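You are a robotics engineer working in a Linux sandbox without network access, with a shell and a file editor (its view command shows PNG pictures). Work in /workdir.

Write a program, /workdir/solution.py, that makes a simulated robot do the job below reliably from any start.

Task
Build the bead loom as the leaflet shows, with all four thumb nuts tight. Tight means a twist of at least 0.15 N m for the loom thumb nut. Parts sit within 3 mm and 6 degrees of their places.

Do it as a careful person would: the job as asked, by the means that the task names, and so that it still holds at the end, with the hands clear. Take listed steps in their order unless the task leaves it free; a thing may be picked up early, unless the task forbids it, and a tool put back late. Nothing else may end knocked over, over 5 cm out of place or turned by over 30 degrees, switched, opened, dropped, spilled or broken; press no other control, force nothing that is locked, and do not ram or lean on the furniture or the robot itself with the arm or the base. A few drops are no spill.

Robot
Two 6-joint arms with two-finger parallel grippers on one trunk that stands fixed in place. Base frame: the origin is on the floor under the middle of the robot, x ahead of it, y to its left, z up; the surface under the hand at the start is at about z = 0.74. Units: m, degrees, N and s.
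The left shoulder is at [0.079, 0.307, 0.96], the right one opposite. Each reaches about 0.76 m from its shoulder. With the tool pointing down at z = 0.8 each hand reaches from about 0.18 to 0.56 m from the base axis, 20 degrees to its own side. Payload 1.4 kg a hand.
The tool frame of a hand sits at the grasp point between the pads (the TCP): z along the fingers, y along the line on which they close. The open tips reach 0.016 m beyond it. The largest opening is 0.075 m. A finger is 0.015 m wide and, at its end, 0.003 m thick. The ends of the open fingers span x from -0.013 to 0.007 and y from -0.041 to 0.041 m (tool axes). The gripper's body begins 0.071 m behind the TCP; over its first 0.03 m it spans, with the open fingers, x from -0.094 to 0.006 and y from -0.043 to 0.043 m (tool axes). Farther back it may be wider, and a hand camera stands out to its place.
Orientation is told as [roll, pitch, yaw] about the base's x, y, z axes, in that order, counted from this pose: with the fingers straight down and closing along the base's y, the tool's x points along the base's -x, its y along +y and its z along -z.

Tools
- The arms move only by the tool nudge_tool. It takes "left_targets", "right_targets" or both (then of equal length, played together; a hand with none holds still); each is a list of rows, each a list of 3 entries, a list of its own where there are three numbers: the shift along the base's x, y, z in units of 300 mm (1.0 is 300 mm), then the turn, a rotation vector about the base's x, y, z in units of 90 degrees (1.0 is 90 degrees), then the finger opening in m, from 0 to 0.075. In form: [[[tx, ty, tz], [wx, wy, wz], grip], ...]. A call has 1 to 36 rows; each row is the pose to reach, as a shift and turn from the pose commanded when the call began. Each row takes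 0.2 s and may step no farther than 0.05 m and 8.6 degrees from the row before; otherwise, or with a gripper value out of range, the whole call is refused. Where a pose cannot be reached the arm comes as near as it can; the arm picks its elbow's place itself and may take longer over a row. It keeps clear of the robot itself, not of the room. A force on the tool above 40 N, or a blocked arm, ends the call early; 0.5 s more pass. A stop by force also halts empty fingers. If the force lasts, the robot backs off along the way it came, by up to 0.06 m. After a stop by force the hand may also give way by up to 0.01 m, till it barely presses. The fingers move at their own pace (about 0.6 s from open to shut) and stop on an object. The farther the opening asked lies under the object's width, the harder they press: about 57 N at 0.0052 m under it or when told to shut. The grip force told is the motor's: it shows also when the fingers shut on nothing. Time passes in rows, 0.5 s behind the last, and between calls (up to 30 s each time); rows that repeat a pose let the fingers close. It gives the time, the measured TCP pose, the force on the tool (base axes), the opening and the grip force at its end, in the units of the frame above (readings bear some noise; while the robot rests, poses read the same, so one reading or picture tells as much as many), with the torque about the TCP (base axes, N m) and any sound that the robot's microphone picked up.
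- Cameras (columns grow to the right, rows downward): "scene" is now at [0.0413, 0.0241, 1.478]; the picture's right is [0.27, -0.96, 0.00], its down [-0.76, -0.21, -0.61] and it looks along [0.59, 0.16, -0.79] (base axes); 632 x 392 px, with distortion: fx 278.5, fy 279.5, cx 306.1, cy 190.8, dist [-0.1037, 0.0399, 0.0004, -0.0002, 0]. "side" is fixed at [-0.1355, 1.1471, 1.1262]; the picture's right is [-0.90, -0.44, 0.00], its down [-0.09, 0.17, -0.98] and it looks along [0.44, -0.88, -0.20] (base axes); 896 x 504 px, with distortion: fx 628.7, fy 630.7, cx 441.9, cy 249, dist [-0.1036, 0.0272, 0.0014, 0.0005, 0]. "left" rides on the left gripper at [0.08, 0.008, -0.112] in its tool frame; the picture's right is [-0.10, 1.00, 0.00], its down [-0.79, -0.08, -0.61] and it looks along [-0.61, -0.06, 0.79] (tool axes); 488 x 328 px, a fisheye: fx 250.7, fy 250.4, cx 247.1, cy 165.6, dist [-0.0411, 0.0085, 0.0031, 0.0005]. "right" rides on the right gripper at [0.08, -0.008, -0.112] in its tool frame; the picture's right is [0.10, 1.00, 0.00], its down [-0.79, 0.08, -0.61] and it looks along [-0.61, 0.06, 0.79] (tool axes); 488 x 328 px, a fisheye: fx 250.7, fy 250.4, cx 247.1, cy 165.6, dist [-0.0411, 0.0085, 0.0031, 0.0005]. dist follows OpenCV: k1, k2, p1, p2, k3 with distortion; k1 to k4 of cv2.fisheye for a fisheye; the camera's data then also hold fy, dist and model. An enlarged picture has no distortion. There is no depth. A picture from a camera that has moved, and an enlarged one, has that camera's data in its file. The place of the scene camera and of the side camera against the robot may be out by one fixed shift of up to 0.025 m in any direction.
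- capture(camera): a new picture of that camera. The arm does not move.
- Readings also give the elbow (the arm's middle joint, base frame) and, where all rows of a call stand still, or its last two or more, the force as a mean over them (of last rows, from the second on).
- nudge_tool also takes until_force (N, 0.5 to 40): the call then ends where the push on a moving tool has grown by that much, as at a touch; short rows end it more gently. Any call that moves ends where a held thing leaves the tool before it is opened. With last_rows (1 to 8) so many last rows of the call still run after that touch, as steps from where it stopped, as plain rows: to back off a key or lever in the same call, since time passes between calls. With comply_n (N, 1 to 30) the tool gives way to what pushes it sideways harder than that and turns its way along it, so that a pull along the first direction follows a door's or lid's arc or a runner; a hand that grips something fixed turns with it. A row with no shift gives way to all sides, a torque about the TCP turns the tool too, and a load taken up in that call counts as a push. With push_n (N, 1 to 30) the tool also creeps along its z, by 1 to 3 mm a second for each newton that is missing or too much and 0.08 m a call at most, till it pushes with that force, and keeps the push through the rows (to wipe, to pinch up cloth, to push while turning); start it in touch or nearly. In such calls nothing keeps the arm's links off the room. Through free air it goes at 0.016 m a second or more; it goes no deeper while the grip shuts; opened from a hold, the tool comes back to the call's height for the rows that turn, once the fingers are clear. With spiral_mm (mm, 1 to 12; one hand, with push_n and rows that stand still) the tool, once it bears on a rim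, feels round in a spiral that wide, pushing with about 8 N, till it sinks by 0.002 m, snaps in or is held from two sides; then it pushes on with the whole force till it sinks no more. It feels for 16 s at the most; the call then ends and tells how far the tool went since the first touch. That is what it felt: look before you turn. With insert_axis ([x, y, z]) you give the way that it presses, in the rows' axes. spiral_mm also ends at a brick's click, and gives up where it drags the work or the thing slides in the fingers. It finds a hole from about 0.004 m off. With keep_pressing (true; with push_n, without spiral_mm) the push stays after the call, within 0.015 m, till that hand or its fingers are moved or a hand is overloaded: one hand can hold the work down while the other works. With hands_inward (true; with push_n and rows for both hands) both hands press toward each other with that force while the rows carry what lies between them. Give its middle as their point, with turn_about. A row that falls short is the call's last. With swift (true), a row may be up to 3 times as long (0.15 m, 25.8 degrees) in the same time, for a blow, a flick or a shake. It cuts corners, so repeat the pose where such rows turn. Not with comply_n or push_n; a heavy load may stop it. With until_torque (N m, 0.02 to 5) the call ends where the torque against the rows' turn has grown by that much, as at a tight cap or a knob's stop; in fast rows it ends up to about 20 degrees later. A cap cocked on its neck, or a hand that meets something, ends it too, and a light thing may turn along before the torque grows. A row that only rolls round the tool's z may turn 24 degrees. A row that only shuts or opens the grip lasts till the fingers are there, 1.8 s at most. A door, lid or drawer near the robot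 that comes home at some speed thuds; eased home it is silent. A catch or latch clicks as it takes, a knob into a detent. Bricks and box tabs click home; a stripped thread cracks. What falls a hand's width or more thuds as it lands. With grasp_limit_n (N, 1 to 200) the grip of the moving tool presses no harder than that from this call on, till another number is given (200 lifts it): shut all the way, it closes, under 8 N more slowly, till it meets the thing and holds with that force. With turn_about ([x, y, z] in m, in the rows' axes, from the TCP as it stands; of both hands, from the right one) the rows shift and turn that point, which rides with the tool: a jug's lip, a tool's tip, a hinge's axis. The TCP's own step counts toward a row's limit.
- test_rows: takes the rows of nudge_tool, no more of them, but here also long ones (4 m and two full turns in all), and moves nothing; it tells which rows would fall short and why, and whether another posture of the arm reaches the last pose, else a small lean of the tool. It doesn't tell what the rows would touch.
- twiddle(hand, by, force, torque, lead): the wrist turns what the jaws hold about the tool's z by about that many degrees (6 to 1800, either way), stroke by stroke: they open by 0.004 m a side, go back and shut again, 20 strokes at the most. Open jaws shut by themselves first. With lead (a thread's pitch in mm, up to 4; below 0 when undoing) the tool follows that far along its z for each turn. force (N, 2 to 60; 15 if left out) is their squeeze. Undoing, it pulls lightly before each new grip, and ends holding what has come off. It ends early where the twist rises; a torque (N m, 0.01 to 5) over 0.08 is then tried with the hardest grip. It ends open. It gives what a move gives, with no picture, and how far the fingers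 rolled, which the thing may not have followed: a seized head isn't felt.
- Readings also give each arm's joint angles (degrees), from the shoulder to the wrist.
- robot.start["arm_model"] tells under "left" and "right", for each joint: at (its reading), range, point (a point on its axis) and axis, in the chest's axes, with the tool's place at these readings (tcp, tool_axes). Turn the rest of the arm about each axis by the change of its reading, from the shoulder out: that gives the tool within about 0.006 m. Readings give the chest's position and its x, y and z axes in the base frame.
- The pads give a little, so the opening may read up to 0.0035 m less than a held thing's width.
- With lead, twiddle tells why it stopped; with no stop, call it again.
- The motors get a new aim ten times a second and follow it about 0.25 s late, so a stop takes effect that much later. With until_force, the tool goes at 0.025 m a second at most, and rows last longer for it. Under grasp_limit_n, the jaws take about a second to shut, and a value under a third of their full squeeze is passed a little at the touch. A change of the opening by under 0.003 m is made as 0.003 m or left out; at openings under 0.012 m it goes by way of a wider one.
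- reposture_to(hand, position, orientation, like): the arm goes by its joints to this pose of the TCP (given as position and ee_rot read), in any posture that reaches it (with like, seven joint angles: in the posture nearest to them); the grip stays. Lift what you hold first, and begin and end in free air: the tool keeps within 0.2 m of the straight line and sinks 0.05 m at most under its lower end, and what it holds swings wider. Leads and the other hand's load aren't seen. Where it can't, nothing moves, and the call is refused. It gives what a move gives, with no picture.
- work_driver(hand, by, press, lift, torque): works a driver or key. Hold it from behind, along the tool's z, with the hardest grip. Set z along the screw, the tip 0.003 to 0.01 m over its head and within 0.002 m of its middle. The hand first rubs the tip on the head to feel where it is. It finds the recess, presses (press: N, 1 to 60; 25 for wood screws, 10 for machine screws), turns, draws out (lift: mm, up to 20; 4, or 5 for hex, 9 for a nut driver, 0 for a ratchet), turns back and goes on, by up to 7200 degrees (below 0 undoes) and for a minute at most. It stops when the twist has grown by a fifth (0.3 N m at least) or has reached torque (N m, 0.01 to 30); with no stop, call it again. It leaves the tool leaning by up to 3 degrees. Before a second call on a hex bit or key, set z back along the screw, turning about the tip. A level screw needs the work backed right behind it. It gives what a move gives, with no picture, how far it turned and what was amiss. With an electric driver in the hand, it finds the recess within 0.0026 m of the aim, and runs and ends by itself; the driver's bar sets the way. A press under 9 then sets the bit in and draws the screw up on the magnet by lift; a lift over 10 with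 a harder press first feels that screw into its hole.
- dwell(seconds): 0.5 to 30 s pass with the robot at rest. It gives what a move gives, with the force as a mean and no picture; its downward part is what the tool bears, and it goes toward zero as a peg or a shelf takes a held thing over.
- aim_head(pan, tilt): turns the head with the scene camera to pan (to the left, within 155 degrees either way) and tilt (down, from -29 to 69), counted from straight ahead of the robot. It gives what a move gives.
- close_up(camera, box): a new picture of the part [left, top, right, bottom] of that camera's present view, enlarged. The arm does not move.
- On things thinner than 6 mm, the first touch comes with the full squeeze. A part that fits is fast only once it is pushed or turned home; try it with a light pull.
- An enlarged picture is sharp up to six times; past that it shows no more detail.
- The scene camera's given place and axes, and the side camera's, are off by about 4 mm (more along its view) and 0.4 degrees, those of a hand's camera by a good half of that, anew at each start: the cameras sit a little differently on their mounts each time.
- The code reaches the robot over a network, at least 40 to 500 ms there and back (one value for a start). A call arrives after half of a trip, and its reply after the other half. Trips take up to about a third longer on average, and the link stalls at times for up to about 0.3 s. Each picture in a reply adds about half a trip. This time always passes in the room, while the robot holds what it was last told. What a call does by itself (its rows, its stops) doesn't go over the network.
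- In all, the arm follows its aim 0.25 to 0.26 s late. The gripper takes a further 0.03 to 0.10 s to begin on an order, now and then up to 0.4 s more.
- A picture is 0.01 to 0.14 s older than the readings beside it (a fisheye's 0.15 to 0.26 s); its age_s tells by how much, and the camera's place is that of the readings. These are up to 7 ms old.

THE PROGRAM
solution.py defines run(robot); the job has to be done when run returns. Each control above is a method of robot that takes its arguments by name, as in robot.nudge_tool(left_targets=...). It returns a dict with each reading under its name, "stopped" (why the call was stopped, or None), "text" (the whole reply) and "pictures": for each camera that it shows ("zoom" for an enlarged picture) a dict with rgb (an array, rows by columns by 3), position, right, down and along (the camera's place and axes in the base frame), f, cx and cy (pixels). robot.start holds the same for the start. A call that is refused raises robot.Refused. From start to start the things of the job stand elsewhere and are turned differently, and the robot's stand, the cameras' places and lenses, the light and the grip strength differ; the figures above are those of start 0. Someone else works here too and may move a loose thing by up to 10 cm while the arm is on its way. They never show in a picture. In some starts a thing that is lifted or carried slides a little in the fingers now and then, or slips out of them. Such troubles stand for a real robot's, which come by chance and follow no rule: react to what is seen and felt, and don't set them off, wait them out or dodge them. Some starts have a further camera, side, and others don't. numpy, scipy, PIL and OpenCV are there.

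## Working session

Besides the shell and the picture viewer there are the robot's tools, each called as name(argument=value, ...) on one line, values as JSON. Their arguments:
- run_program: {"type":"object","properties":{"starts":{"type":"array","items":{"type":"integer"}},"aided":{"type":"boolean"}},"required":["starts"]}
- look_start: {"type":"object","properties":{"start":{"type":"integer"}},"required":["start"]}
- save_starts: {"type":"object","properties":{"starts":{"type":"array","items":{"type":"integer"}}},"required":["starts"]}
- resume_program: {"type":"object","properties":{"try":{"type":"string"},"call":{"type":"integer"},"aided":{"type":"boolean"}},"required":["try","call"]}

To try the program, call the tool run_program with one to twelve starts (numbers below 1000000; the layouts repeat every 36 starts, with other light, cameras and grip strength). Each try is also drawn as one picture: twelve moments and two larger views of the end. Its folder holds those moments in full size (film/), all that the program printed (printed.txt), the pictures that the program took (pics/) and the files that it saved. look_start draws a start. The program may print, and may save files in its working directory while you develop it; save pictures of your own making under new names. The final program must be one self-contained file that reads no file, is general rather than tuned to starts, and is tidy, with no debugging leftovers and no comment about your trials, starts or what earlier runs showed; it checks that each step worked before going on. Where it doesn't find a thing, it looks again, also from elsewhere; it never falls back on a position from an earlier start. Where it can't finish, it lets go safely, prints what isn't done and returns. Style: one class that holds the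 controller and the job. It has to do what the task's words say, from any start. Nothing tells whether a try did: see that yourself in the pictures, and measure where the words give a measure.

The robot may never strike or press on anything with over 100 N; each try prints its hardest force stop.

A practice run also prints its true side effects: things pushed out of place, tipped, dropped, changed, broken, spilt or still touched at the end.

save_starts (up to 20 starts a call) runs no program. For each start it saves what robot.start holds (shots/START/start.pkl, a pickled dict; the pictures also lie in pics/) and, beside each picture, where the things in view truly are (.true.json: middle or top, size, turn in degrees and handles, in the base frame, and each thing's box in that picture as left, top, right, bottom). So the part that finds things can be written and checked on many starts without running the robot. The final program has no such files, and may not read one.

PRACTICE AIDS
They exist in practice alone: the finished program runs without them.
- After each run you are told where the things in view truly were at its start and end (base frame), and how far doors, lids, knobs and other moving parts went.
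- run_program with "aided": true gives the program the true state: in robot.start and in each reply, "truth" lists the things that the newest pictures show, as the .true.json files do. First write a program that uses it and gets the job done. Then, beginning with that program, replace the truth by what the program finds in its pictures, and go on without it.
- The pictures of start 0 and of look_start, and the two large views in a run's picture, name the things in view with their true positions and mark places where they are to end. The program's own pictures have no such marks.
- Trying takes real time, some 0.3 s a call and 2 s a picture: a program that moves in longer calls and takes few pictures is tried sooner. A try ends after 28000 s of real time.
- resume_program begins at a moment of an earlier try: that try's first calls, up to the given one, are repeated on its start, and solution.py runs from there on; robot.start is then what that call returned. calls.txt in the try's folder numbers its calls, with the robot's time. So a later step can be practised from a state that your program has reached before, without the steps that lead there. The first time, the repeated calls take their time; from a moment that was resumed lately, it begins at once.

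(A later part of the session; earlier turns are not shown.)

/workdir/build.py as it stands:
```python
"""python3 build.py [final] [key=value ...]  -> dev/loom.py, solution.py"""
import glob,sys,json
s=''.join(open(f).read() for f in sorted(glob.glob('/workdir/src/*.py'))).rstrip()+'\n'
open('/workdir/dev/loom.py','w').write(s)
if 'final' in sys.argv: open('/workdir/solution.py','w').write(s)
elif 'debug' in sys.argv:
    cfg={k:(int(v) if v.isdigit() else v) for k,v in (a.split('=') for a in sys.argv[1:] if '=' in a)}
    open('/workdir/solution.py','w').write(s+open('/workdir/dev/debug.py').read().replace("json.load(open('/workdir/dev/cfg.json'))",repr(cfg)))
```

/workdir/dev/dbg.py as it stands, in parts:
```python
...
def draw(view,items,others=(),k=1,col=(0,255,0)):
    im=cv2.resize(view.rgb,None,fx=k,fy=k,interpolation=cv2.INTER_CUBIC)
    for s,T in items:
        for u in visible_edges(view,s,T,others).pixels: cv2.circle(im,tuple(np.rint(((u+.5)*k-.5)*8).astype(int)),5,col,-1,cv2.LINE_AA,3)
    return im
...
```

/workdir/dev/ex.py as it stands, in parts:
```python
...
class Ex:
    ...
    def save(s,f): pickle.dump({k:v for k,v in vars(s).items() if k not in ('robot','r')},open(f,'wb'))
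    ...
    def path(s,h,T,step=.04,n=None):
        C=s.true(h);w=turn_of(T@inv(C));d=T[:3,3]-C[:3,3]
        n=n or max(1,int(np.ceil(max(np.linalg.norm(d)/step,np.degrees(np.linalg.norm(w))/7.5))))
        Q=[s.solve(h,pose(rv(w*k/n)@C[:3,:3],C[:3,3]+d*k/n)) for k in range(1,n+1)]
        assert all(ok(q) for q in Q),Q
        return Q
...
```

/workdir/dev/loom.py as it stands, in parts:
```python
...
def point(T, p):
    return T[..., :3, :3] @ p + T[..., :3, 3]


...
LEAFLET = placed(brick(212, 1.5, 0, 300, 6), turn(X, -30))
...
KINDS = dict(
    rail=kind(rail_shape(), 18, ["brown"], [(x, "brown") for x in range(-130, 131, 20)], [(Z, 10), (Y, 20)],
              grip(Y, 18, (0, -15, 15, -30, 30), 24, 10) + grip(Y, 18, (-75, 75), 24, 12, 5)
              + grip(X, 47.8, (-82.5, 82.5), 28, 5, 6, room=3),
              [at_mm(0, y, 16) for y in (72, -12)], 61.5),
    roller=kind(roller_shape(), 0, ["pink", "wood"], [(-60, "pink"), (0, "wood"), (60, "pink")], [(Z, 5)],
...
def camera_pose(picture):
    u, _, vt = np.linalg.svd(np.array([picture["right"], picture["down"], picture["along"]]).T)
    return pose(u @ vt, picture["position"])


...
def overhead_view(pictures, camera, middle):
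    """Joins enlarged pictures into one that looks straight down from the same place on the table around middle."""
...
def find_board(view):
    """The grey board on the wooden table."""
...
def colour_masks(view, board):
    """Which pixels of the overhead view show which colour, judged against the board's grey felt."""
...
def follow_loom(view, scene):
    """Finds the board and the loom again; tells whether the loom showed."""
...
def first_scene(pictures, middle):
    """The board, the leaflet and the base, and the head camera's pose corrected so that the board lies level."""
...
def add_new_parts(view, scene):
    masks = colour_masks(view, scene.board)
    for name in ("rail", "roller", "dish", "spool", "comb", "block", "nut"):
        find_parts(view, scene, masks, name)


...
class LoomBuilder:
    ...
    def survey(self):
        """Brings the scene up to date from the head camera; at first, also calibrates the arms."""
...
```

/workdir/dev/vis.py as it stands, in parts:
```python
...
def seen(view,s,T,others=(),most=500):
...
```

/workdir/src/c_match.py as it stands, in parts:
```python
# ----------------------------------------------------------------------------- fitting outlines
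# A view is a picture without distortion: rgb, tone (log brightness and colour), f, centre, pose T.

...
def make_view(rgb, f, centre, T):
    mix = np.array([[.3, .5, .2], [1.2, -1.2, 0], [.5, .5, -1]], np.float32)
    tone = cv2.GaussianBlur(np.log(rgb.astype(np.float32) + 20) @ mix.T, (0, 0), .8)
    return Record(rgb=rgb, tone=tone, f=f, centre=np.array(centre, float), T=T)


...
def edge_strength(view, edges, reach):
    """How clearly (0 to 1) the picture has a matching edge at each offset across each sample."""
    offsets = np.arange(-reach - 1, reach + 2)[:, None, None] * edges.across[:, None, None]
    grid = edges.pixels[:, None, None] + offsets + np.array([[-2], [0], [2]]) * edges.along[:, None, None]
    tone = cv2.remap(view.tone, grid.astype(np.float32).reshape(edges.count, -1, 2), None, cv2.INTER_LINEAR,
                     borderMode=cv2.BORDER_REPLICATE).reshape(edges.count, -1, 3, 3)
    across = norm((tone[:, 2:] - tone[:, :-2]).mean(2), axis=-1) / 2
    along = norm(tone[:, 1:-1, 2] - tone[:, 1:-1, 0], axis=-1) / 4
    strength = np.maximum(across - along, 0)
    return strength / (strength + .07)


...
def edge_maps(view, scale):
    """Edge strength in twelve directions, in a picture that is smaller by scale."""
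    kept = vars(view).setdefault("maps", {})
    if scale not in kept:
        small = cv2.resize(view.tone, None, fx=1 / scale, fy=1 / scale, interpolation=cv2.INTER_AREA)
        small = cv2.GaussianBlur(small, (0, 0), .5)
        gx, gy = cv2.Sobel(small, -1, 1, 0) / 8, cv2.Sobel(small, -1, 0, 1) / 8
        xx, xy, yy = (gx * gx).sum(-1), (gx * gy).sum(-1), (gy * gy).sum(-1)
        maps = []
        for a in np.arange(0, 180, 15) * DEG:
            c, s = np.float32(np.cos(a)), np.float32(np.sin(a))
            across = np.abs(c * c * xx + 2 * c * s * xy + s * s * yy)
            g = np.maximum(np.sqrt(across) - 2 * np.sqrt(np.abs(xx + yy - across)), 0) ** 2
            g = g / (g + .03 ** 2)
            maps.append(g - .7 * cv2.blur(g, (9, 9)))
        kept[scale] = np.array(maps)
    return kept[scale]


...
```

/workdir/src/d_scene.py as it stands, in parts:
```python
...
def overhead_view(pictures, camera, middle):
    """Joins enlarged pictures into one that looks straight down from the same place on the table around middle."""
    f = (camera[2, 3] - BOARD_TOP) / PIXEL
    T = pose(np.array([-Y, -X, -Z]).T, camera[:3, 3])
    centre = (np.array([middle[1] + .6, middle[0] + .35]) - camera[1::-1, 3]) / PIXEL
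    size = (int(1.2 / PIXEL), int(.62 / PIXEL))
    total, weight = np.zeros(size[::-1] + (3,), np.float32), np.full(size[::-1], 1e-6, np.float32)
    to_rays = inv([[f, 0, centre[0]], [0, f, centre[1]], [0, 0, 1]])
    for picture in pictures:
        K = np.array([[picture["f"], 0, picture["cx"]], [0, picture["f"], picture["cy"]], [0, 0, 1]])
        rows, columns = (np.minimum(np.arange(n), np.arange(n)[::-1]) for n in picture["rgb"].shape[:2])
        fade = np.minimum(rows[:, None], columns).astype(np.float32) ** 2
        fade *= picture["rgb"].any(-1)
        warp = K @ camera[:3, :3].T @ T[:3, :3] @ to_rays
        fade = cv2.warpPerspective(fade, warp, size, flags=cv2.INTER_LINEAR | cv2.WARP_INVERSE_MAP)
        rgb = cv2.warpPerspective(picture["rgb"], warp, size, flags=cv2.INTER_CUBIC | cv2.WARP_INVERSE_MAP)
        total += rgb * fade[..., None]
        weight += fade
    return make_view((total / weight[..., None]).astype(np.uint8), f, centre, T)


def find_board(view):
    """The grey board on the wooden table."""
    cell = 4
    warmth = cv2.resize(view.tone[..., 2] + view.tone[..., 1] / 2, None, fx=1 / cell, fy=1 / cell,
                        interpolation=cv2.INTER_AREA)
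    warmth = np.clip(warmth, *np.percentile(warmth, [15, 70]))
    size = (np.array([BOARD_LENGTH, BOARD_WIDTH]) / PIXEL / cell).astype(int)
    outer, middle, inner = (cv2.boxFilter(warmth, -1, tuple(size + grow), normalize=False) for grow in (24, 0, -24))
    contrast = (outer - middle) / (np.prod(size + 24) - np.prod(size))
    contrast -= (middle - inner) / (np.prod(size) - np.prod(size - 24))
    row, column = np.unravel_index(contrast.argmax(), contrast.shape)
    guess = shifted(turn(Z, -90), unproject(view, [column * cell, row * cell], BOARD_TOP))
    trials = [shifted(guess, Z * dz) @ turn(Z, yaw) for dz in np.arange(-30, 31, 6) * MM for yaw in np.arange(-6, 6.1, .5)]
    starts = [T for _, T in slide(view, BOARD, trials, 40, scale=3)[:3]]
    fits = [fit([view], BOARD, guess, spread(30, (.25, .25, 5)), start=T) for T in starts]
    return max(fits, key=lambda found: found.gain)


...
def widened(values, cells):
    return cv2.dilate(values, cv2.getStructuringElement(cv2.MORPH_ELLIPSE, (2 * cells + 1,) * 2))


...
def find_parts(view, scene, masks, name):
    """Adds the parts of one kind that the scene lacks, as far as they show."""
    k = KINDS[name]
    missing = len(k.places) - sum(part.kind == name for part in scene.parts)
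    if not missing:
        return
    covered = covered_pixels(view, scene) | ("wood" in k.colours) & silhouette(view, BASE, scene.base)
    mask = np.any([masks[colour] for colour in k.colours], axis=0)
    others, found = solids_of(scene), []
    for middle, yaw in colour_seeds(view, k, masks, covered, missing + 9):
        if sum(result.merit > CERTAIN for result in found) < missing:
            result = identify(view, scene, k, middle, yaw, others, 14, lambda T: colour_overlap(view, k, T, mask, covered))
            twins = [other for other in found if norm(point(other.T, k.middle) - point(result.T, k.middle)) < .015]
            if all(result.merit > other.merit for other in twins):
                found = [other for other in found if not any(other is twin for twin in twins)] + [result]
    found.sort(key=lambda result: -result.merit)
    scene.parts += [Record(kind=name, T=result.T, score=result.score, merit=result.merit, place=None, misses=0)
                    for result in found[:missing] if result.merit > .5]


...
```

```bash
cd /workdir && cat dev/debug.py; cat tmp/det.sh; cat dev/dbg.py dev/data.py dev/replay.py; ls shots; ls tmp
```

```text
# ============================================================ DEV ONLY
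import pickle, time, os, traceback, json
from PIL import Image
np.set_printoptions(precision=1, suppress=True, linewidth=200)
_cfg = json.load(open('/workdir/dev/cfg.json'))
_fits = []
_fit = fit
def fit(views, s, expected, deviation, others=(), start=None, scatter=4.):
    r = _fit(views, s, expected, deviation, others, start, scatter)
    if hasattr(views[0], 'q'):
        _fits.append((Record(**vars(views[0])), s, expected, others, r))
    return r
def _draw(view, items, im=None, col=(0, 255, 0)):
    im = view.rgb.copy() if im is None else im
    for s, T, others in items:
        for u in visible_edges(view, s, T, others).pixels:
            cv2.circle(im, tuple(int(v) for v in np.rint(u * 8)), 5, col, -1, cv2.LINE_AA, 3)
    return im
def _d(A, B): return step_to(A, B) / spread(1, 1)
class Done(BaseException): pass
class Debug(LoomBuilder):
    n = 0; steps = 0; last = None
    def log(self, *a):
        with open('log.txt', 'a') as f: print(f'[{self.n}]', *a, file=f)
    def call(self, control, **kw):
        before = self.reading
        r = super().call(control, **kw); self.n += 1
        if control == 'nudge_tool':
            for a in self.arms:
                rows = kw.get(a.name + '_targets')
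                if rows:
                    with open('motion.txt', 'a') as f: print(self.n, a.side, int(bool(r['stopped']) or 'push_n' in kw), int(a.load is not None), len(rows), *np.round(np.r_[rows[-1][0], rows[-1][1]], 6).tolist(), *r[a.name + '_position'], *r[a.name + '_ee_rot'], *r[a.name + '_wrist_force'], file=f)
        if r.get('truth'): self.truth = r['truth']
        if r.get('stopped'): self.log('  stop', {k: v for k, v in kw.items() if 'targets' not in k}, r['stopped'][:60])
        if 'spiral_mm' in kw: self.log('  spiral', [l for l in r['text'].split('\n') if not l.startswith(('left_', 'right_', 'chest', 'head', 't:'))])
        return r
    def shot(self, tag, first):
        if not _fits: return ''
        groups = {}
        for f in _fits: groups.setdefault(id(f[1]), []).append(f)
        out = []; im = self.last[1] if self.last and self.last[0] == self.n else None
        for fs in groups.values():
            v, s, e, o, r = max(fs, key=lambda f: f[4].gain)
            im = _draw(v, [(s, r.T, o)], im, (0, 255, 0) if tag == 'world' else (255, 0, 0))
            out.append(f's{r.score:.2f} n{r.count:.0f} {_d(e, r.T)}')
        self.last = (self.n, im); Image.fromarray(im).save(f'v{self.n:04d}.jpg', quality=90); _fits.clear()
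        self.log('  ' + tag, *out)
    def take_bearings(self, arm, view, *a, **k):
        self.shot('held', 0); ok = super().take_bearings(arm, view, *a, **k); self.shot('world', 0); return ok
    def find_near(self, *a):
        try: return super().find_near(*a)
        finally: self.shot('near', 0)
    def study_load(self, arm, s):
        try: super().study_load(arm, s)
        finally: self.shot('held', 0)
    def find_mount(self, arm):
        super().find_mount(arm); self.shot('mount', 0)
    def calibrate_arm(self, arm):
        super().calibrate_arm(arm); self.log('error', arm.name, arm.error)
    def settle(self, arm, goal, *a):
        n = self.n; super().settle(arm, goal, *a); self.log('  settle', self.n - n, _d(goal, self.tool(arm)))
    def feel(self, arm, goal, *a):
        left = super().feel(arm, goal, *a)
        self.log('  feel', f'{left*1000:.1f}', _d(goal, self.tool(arm)), self.reading[arm.name + '_wrist_force']); return left
    def grip(self, arms, opening, **k):
        super().grip(arms, opening, **k)
        if opening == 0: self.log('  shut', [self.width(a) for a in arms])
    def play(self, paths, **k):
        r = super().play(paths, **k)
        if 'until_torque' in k:
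            a = paths[0][0]; self.log('  stroke', k['until_torque'], int(np.abs(paths[0][1] - self.joints(a)).sum(1).argmin()), '/', len(paths[0][1]), self.reading[a.name + '_moment'], self.reading[a.name + '_wrist_force'])
        return r
    def carry(self, part, move):
        if np.isfinite(move.cost):
            k = KINDS[part.kind]; T = move.start @ k.grasps.tools[move.grasp]; G = move.goal @ k.grasps.tools[move.grasp]
            self.log('CARRY', part.kind, part.T[:3, 3] * 1000, '->', move.place if move.place is not None else move.goal[:3, 3] * 1000, move.arm.name,
                     f'cost {move.cost:.1f} tilt {angle(T[:3,2],-Z):.0f} grasp', k.grasps.tools[move.grasp][:3, 3] * 1000, 'q', joints_for(move.arm, T).round(), joints_for(move.arm, G).round())
        super().carry(part, move)
    def bring_base(self):
        self.log('BASE', self.scene.base[:3, 3] * 1000); super().bring_base()
    def tighten(self, nut):
        self.log('TIGHTEN', nut.place); super().tighten(nut)
    def zoom(self, camera, window):
        p = super().zoom(camera, window)
        if camera == 'scene': self.pics = (getattr(self, 'pics', []) + [p])[-6:]
        return p
    def survey(self):
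        if self.steps and getattr(self, 'resumed', False): self.resumed = False; return
        old = list(self.scene.parts) if self.scene else []
        super().survey(); S = self.scene; v = overhead_view(self.pics, S.head, S.middle)
        Image.fromarray(_draw(v, [(BASE, S.base, solids_of(S)[len(BOARD.solids) + len(BASE.solids):])] + [(KINDS[p.kind].shape, p.T, solids_of(S, p)) for p in S.parts])).save(f's{self.n:04d}.jpg', quality=88)
        self.log('SURVEY t', round(self.reading['t']), len(S.parts), 'base', S.base[:3, 3] * 1000, (Rotation.from_matrix(S.base[:3, :3]).as_euler('xyz', degrees=True)),
                 'gone', [(p.kind, p.place) for p in old if not any(p is q for q in S.parts)],
                 'new', [f'{p.kind}{p.T[:3,3]*1000}m{p.merit:.2f}' for p in S.parts if old and not any(p is q for q in old)])
        self.steps += 1
        pickle.dump({k: v for k, v in vars(self).items() if k not in ('robot', 'reading', 'pics', 'last')}, open(f'state{self.n}.pkl', 'wb'))
        if self.steps > _cfg.get('steps', 99) or self.undone() and self.undone()[0][0] == _cfg.get('until') or self.troubles >= _cfg.get('troubles', 99): raise Done()
    troubles = 0
    def advance(self):
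        try: super().advance()
        except Exception as e:
            self.troubles += 1
            self.log('SETBACK', repr(e)[:200])
            if not isinstance(e, RuntimeError): self.log(traceback.format_exc())
            raise
def run(robot):
    if robot.start.get('pictures') and robot.start['t'] == 0: d = Debug(robot)
    else:
        d = Debug.__new__(Debug); vars(d).update(pickle.load(open(_cfg['state'], 'rb')))
        d.robot, d.reading, d.resumed, d.steps, d.troubles = robot, robot.start, True, 1, 0
        if 'left_position' not in d.reading: d.reading = robot.dwell(seconds=.5); d.n += 1
    try: d.build()
    except Done: pass
    import resource; d.log('END', resource.getrusage(0).ru_maxrss // 1024, 'MB', round(time.process_time()), 's cpu')
cd /workdir;export OMP_NUM_THREADS=1 OPENBLAS_NUM_THREADS=1;python3 tmp/s4.py 0 1 2 3 4 5 6 7 > tmp/o1.txt & python3 tmp/s4.py 8 9 13 15 16 17 18 19 > tmp/o2.txt; wait; cat tmp/o1.txt tmp/o2.txt
import sys;sys.path.insert(0,'/workdir/dev');sys.path.insert(0,'/workdir/tmp')
from loom import *
from PIL import Image
np.set_printoptions(precision=2,suppress=True,linewidth=200)
NAMES={'loom base':'base','side rail':'rail','bearing block':'block','loom thumb nut':'nut','warp roller':'roller','spring comb':'comb','seed bead dish':'dish','thread spool':'spool'}
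def d6(A,B): return step_to(B,A)/spread(1,1)
def true_pose(t):
    k=NAMES[t['name']]
    return shifted(turn(Z,t['yaw']+90*(k in('roller','comb'))),t['centre'][:2]+[t['centre'][2] if k=='roller' else t['foot_top_z'][0]])
def draw(view,items,others=(),k=1,col=(0,255,0)):
    im=cv2.resize(view.rgb,None,fx=k,fy=k,interpolation=cv2.INTER_CUBIC)
    for s,T in items:
        for u in visible_edges(view,s,T,others).pixels: cv2.circle(im,tuple(np.rint(((u+.5)*k-.5)*8).astype(int)),5,col,-1,cv2.LINE_AA,3)
    return im
def pview(p): return make_view(p['rgb'],p['f'],(p['cx'],p['cy']),camera_pose(p))
import pickle,glob
def survey(n):
    f=glob.glob(f'/workdir/runs/00[67]_start{n}/pics.pkl')[0]
    d=pickle.load(open(f,'rb'))
    return [p for t,p,r,tr in d if t=='scene'][0],[p for t,p,r,tr in d if t=='tile'],d[0][3],d[0][2]
ALL=[0,1,2,3,4,5,6,7,8,9,13,15,16,17,18,19]
from dbg import *
import pickle,glob,json,re
def picture(run,call):
    calls=[int(l.split()[0]) for l in open(f'/workdir/runs/{run}/calls.txt') if 'close_up' in l]
    f=sorted(glob.glob(f'/workdir/runs/{run}/pics/*_zoom.png'),key=lambda f:int(f.split('/')[-1].split('_')[0]))[calls.index(call)]
    p=json.load(open(f[:-3]+'json'));p['rgb']=np.array(Image.open(f).convert('RGB'));return p
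def state(run,call):
    n=max(c for c in (int(re.search(r'state(\d+)',f).group(1)) for f in glob.glob(f'/workdir/runs/{run}/state*.pkl')) if c<=call)
    b=LoomBuilder.__new__(LoomBuilder);vars(b).update(pickle.load(open(f'/workdir/runs/{run}/state{n}.pkl','rb')));return b
def hand_view(b,arm,run,call,width):
    b.zoom=lambda c,w: picture(run,call);b.reading={arm.name+'_grip_width':width};return b.look(arm,None)
def events(run):
    for l in open(f'/workdir/runs/{run}/log.txt'):
        m=re.match(r'\[(\d+)\]\s+(\S+)(.*)',l)
        if m: yield int(m.group(1)),m.group(2),m.group(3)
def tiles(run,call):
    return [picture(run,c) for c in range(call-5,call+1)]
0
1
10
11
12
13
14
15
16
17
18
19
2
3
4
5
6
7
8
9
a.png
b.png
b1.py
c0.png
c1.png
c13.png
c15.png
c16.png
c17.png
c18.png
c19.png
c2.png
c3.png
c4.png
c5.png
c6.png
c7.png
c8.png
c9.png
crop.py
d1.py
d2.py
det.sh
f1.py
f2.py
fing.pkl
k1.py
k2.py
k3.py
kin.pkl
l1.py
lg.py
m0.png
m1.png
mont.py
n1.py
n2.py
n3.py
nutviews.pkl
o1.py
o1.txt
o2.py
o2.txt
p1.py
p2.py
pl.sh
s1.py
s2.py
s3.py
s4.py
s5.py
scene0.pkl
scene1.pkl
scene13.pkl
scene15.pkl
scene16.pkl
scene17.pkl
scene18.pkl
scene19.pkl
scene2.pkl
scene3.pkl
scene4.pkl
scene5.pkl
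scene6.pkl
scene7.pkl
scene8.pkl
scene9.pkl
st.py
```

```bash
cd /workdir && cat tmp/s4.py; cat tmp/o1.txt; cat tmp/lg.py
```

```text
import sys;sys.path.insert(0,'dev')
from dbg import *;from data import *
import time,pickle
for n in map(int,sys.argv[1:]) if sys.argv[1:] else ALL:
    sc,tiles,tr,r=survey(n);t0=time.time()
    mid=find_board(overhead_view(tiles,camera_pose(tiles[0]),(.5,.02))).T[:2,3]
    S=first_scene(tiles,mid);v=overhead_view(tiles,S.head,mid);ok=follow_loom(v,S);t1=time.time();add_new_parts(v,S)
    T=true_pose([t for t in tr if t['name']=='loom base'][0]);W=T@inv(S.base)
    W=shifted(turn(Z,np.degrees(np.arctan2(W[1,0],W[0,0]))),[0,0,0]);W[:2,3]=T[:2,3]-point(W,S.base[:3,3])[:2]
    out=[]
    for t in tr:
        name=NAMES[t['name']]
        if name=='base': continue
        k=KINDS[name];c=(k.shape.edges[:,:3].max(0)+k.shape.edges[:,:3].min(0))/2
        ps=[p for p in S.parts if p.kind==name]
        if not ps: out.append(name+' MISSING');continue
        p=min(ps,key=lambda p:norm(point(W@p.T,c)-t['centre']));e=(point(W@p.T,c)-t['centre'])*1000
        tilt=angle(p.T[:3,2],Z)
        if name in('block','spool'): tilt=min(tilt,180-tilt);t['tilt']=min(t['tilt'],180-t['tilt'])
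        if norm(e)>4.5 or (abs(tilt-t['tilt'])>7 and name!='roller') or p.merit<.76: out.append(f"{name} {e.round(0)} tilt {tilt:.0f}/{t['tilt']} s{p.score:.2f} m{p.merit:.2f}")
    print(n,ok,len(S.parts),sum(still_there(v,S,p) for p in S.parts),f'{t1-t0:.0f}+{time.time()-t1:.0f}s','; '.join(out),flush=True)
    S.board=W@S.board;S.base=W@S.base;S.leaflet=None if S.leaflet is None else W@S.leaflet
    for p in S.parts: p.T=W@p.T
    pickle.dump(S,open(f'tmp/scene{n}.pkl','wb'))
0 True 16 16 5+9s 
1 True 16 16 5+10s 
2 True 16 16 6+11s 
3 True 16 16 5+9s roller [-8. -3.  4.] tilt 3/9 s0.56 m0.93
4 True 16 16 5+13s 
5 True 16 16 5+10s comb [346.  76.  -9.] tilt 1/0 s0.40 m0.78
6 True 16 16 5+12s comb [ 2.  2. -0.] tilt 2/2 s0.39 m0.75
7 True 16 15 5+10s spool [-11.   4.  -0.] tilt 0/0 s0.26 m0.53
"""compact digest of run logs: python3 tmp/lg.py 019 [start..]"""
import sys,glob,re,numpy as np
for d in sorted(glob.glob(f'runs/{sys.argv[1]}_start*')):
    n=d.split('start')[1]
    if sys.argv[2:] and n not in sys.argv[2:]: continue
    out=[];cur=None;t=0;rep=None
    for l in open(d+'/log.txt'):
        m=re.match(r'\[(\d+)\]\s+(\S+)(.*)',l)
        if not m: continue
        c,w,rest=m.groups()
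        if w=='CARRY':
            a=rest.split();arm='L' if ' left ' in rest else 'R';to=re.search(r'-> (\S)',rest).group(1)
            cost=float(re.search(r'cost (\S+)',rest).group(1))
            out.append(f"{a[0][:3]}{to if to!='[' else '~'}{arm}"+(f'(c{cost:.0f})' if cost>3 else ''));cur=c
        elif w=='TIGHTEN': out.append('T'+rest.strip());cur=c;k=0
        elif w=='stroke':
            k+=1;out[-1]=out[-1].split('#')[0]+f'#{k}'
        elif w=='BASE': cur=c
        elif w in('held','world','near') and cur:
            v=np.array(re.search(r'\[(.*?)\]',rest).group(1).split(),float);s=float(rest.split()[0][1:])
            if np.abs(v[:3]).max()>(2 if w=='held' else 4) or np.abs(v[3:]).max()>2 or s<.3: out.append(f'<{c} {w} s{s} {" ".join(f"{x:.0f}" for x in v)}>')
        elif w=='spiral': out.append(f'<{c} spiral{"+" if "sank" in rest else "-"}>')
        elif w=='stop' and 'until' not in rest and 'spiral' not in rest: out.append(f'<{c} stop {rest[:70]}>')
        elif w=='SETBACK': out.append(f'!!{c} {rest[15:-2]}!!')
        elif w=='SURVEY':
            t=rest.split()[1];g=rest[rest.index('gone'):]
            if g.strip()!='gone [] new []': out.append(f'{{{c} '+re.sub(r"['\"]|, None|\.\d(?!\d)",'',g).replace('gone [] ','').replace(' new []','')+'}')
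    print(f'== {n} t={t}:',' '.join(out))
```

View /workdir/tmp/c5.png

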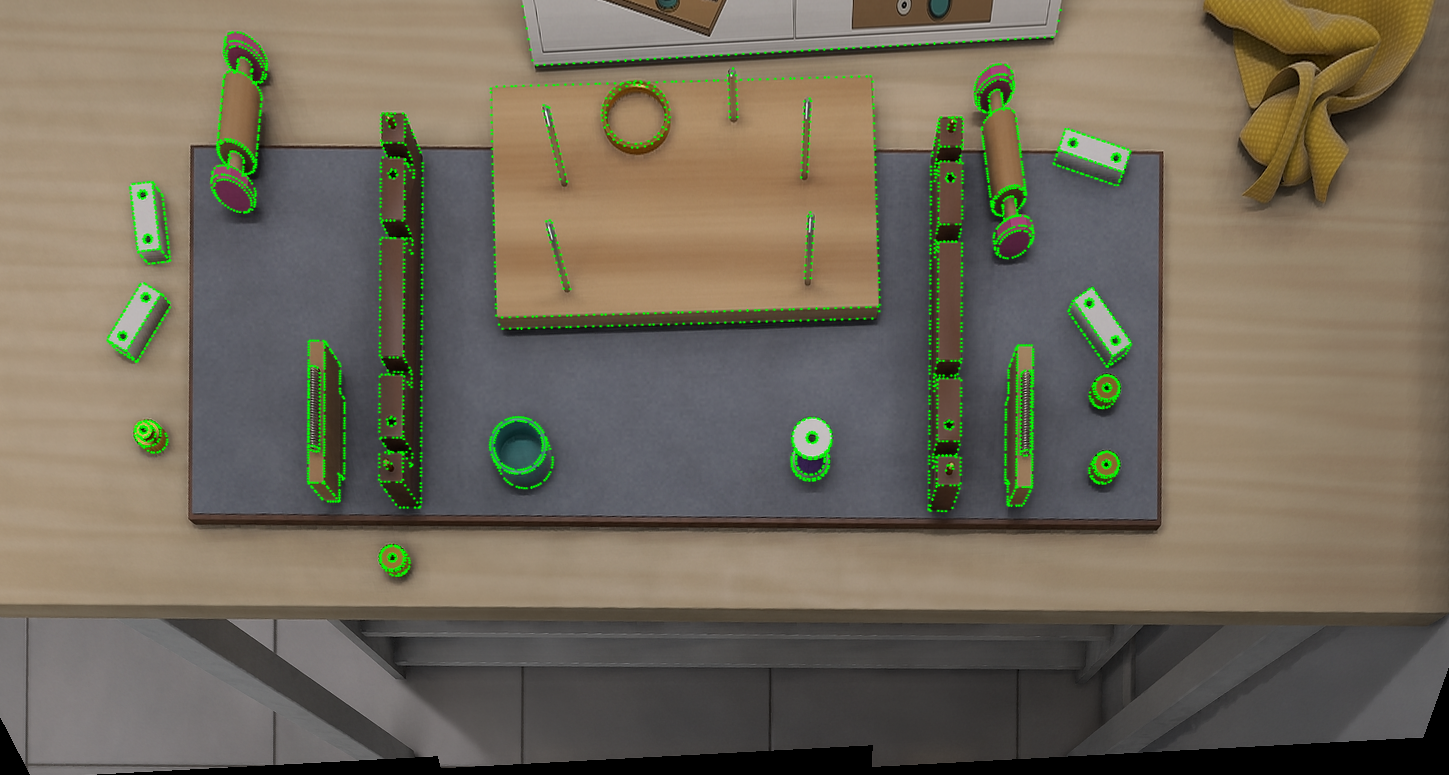

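View /workdir/tmp/c7.png

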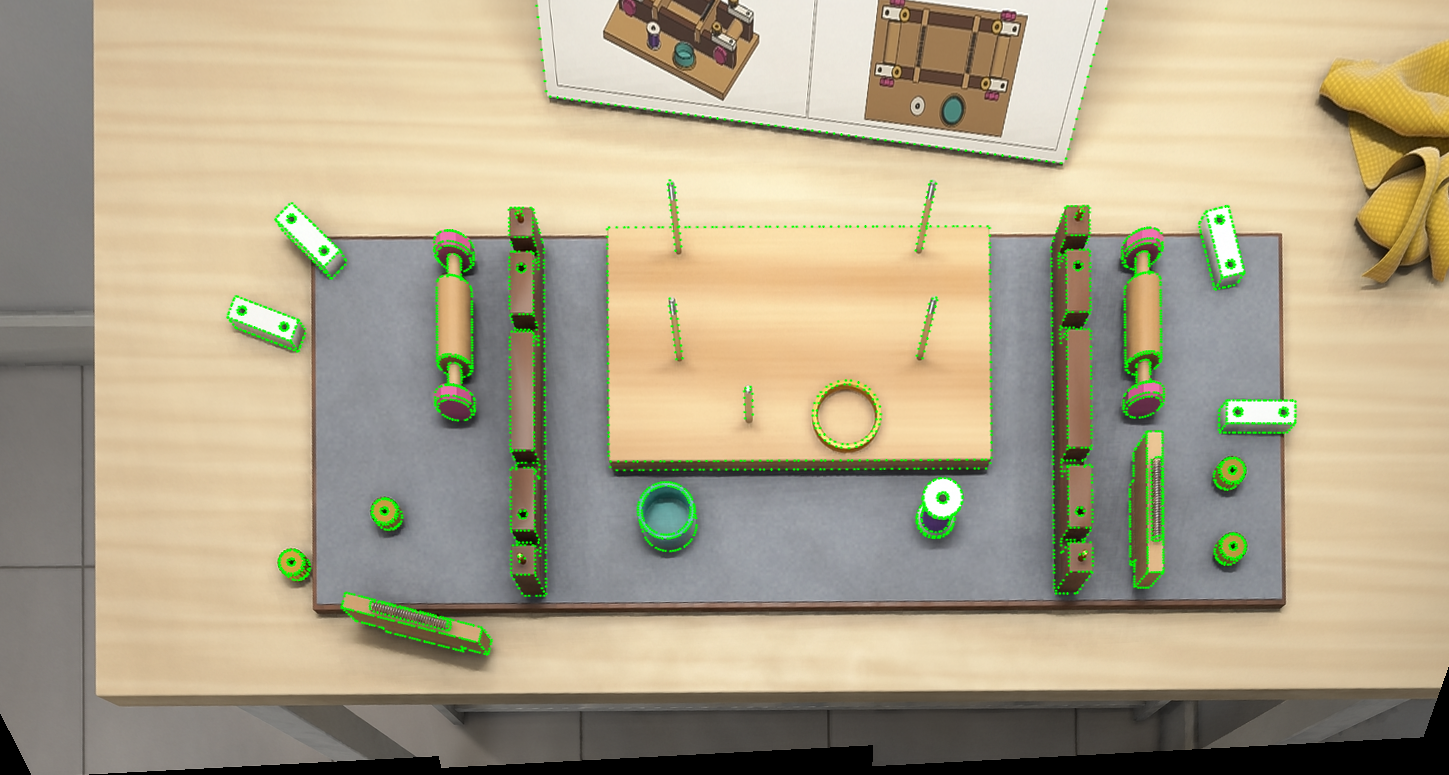

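```bash
cd /workdir && export OMP_NUM_THREADS=1 OPENBLAS_NUM_THREADS=1 && cat > tmp/s6.py <<'E'
import sys;sys.path.insert(0,'dev')
from dbg import *;from data import *
import loom
_id=loom.identify
def ident(view,scene,k,middle,yaw,*a):
    r=_id(view,scene,k,middle,yaw,*a);name=[n for n in KINDS if KINDS[n] is k][0]
    if name in sys.argv[2:]: print(name,middle.round(3),round(float(yaw)),'->',point(r.T,k.middle).round(3),f's{r.score:.2f} g{r.gain:.0f} n{r.count:.0f} m{r.merit:.2f} ov{a[-1](r.T):.2f}')
    return r
loom.identify=ident
n=int(sys.argv[1])
sc,tiles,tr,r=survey(n)
mid=find_board(overhead_view(tiles,camera_pose(tiles[0]),(.5,.02))).T[:2,3]
S=first_scene(tiles,mid);v=overhead_view(tiles,S.head,mid);ok=follow_loom(v,S);add_new_parts(v,S)
print(mid,S.leaflet)
im=draw(v,[(KINDS[p.kind].shape,p.T) for p in S.parts]+([(LEAFLET,S.leaflet)] if S.leaflet is not None else []))
m=colour_masks(v,S.board);mk=np.zeros_like(im)
for c,col in dict(wood=(200,150,50),white=(255,255,255),purple=(150,0,255),brown=(120,60,30),brass=(255,255,0),teal=(0,200,200),pink=(255,0,150)).items(): mk[m[c]]=col
Image.fromarray(np.vstack([im,mk])).save(f'tmp/c{n}.png')
E
python3 tmp/s6.py 5 comb > tmp/o1.txt & python3 tmp/s6.py 7 spool > tmp/o2.txt; wait; cat tmp/o1.txt tmp/o2.txt
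```

```text
comb [0.49 0.35 0.77] 0 -> [0.49 0.35 0.77] s0.54 g34 n144 m0.94 ov0.99
comb [ 0.82 -0.11  0.77] 107 -> [ 0.83 -0.12  0.76] s0.40 g19 n144 m0.78 ov0.97
[0.57 0.08] [[ 0.06  1.    0.    0.87]
 [-1.    0.06 -0.   -0.  ]
 [-0.    0.    1.    0.74]
 [ 0.    0.    0.    1.  ]]
spool [ 0.41 -0.12  0.77] 0 -> [ 0.41 -0.12  0.77] s0.26 g4 n67 m0.53 ov0.71
[ 0.5  -0.02] [[-0.14  0.99  0.    0.75]
 [-0.99 -0.14  0.01 -0.02]
 [ 0.01  0.    1.    0.74]
 [ 0.    0.    0.    1.  ]]
```

View /workdir/tmp/c5.png

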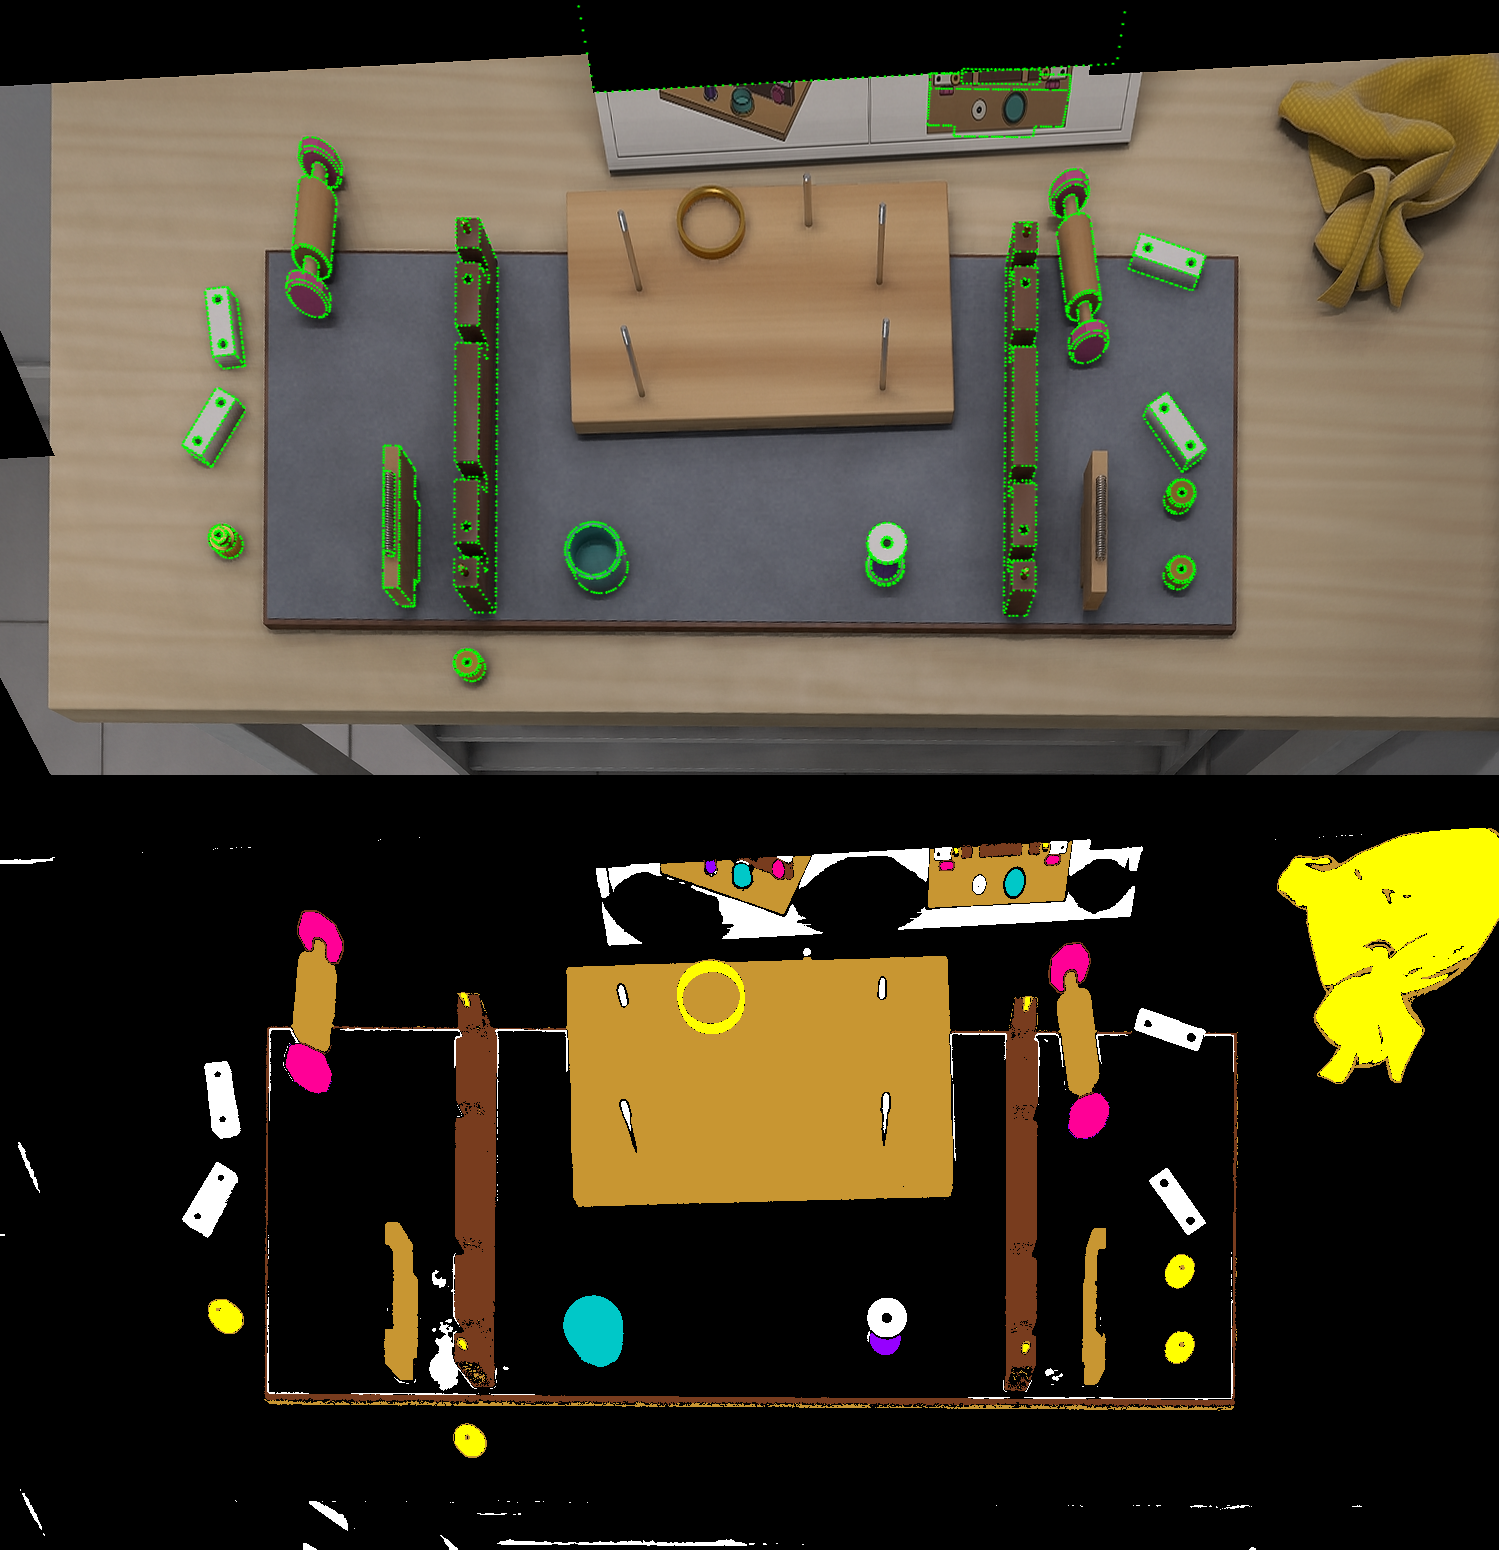

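```bash
cd /workdir && python3 -c "
from PIL import Image
im=Image.open('tmp/c7.png');a=im.crop((800,460,1000,620)).resize((600,480));b=im.crop((800,460+775,1000,620+775)).resize((600,480))
o=Image.new('RGB',(1200,480));o.paste(a,(0,0));o.paste(b,(600,0));o.save('tmp/a.png')"
```

```text
(no output)
```

View /workdir/tmp/a.png

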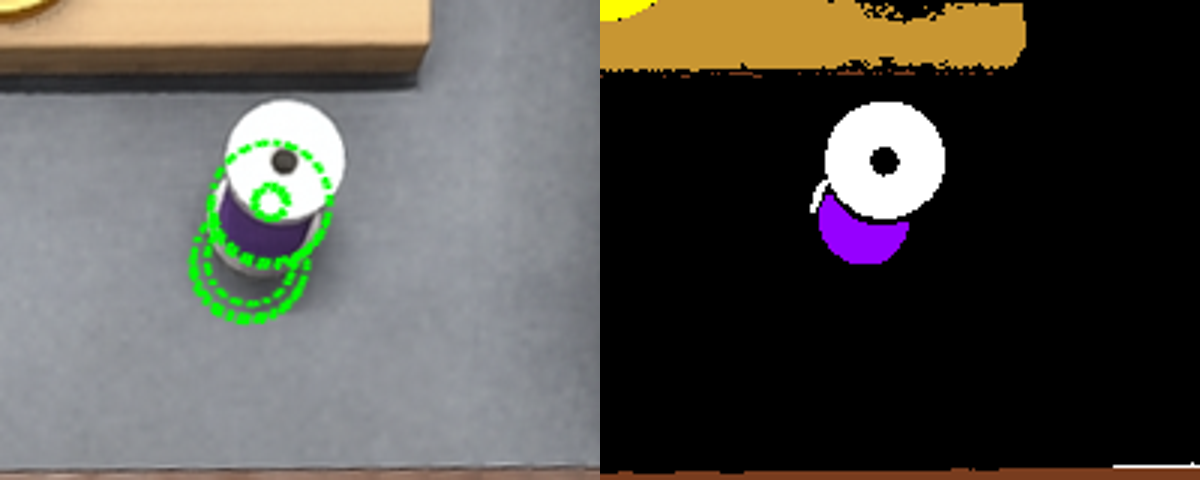

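```bash
cd /workdir && export OMP_NUM_THREADS=1 OPENBLAS_NUM_THREADS=1 && python3 - <<'E'
import re
def sub(f,a,b,n=1):
    s=open(f).read();assert s.count(a)>=1,(f,a);open(f,'w').write(s.replace(a,b))
sub('src/c_match.py',"strength = np.maximum(across - along, 0)","strength = np.fmax(across - along, 0)")
sub('src/c_match.py',"g = np.maximum(np.sqrt(across)","g = np.fmax(np.sqrt(across)")
sub('src/c_match.py',"# A view is a picture without distortion: rgb, tone (log brightness and colour), f, centre, pose T.","# A view is a picture without distortion: rgb, f, centre, the camera's pose T, and tone, which is the\n# log of brightness and colour, or NaN where nothing is seen.")
sub('src/d_scene.py',"    return make_view((total / weight[..., None]).astype(np.uint8), f, centre, T)","    view = make_view((total / weight[..., None]).astype(np.uint8), f, centre, T)\n    view.tone[widened((weight < 1).astype(np.uint8), 4) > 0] = np.nan\n    return view")
sub('src/d_scene.py',"    warmth = np.clip(warmth, *np.percentile(warmth, [15, 70]))","    warmth = np.clip(np.nan_to_num(warmth, nan=np.nanmedian(warmth)), *np.nanpercentile(warmth, [15, 70]))")
sub('src/d_scene.py',"others, 14, lambda","others, 20, lambda")
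E
python3 build.py; time bash tmp/det.sh
```

```text
0 True 16 16 6+12s 
1 True 16 16 6+11s 
2 True 16 16 6+12s 
3 True 16 16 6+10s roller [-8. -3.  4.] tilt 3/9 s0.56 m0.93
4 True 16 16 5+11s 
5 True 16 16 5+10s 
6 True 16 16 5+11s comb [ 2.  2. -0.] tilt 2/2 s0.39 m0.75
7 True 16 16 5+12s 
8 True 16 16 6+13s nut [-2. -0.  1.] tilt 9/0 s0.64 m0.94
9 True 16 16 6+12s 
13 True 16 16 6+13s 
15 True 16 16 6+11s 
16 True 16 16 4+9s roller [ 3. -2. -6.] tilt 2/9 s0.56 m0.91
17 True 16 16 4+10s 
18 True 16 15 5+13s nut [-1.  0. -0.] tilt 1/0 s0.61 m0.72
19 True 16 16 5+11s 
real	2m20.818s
user	4m29.246s
sys	0m3.858s
```

```bash
cd /workdir && python3 build.py debug troubles=7
```

```text
(no output)
```

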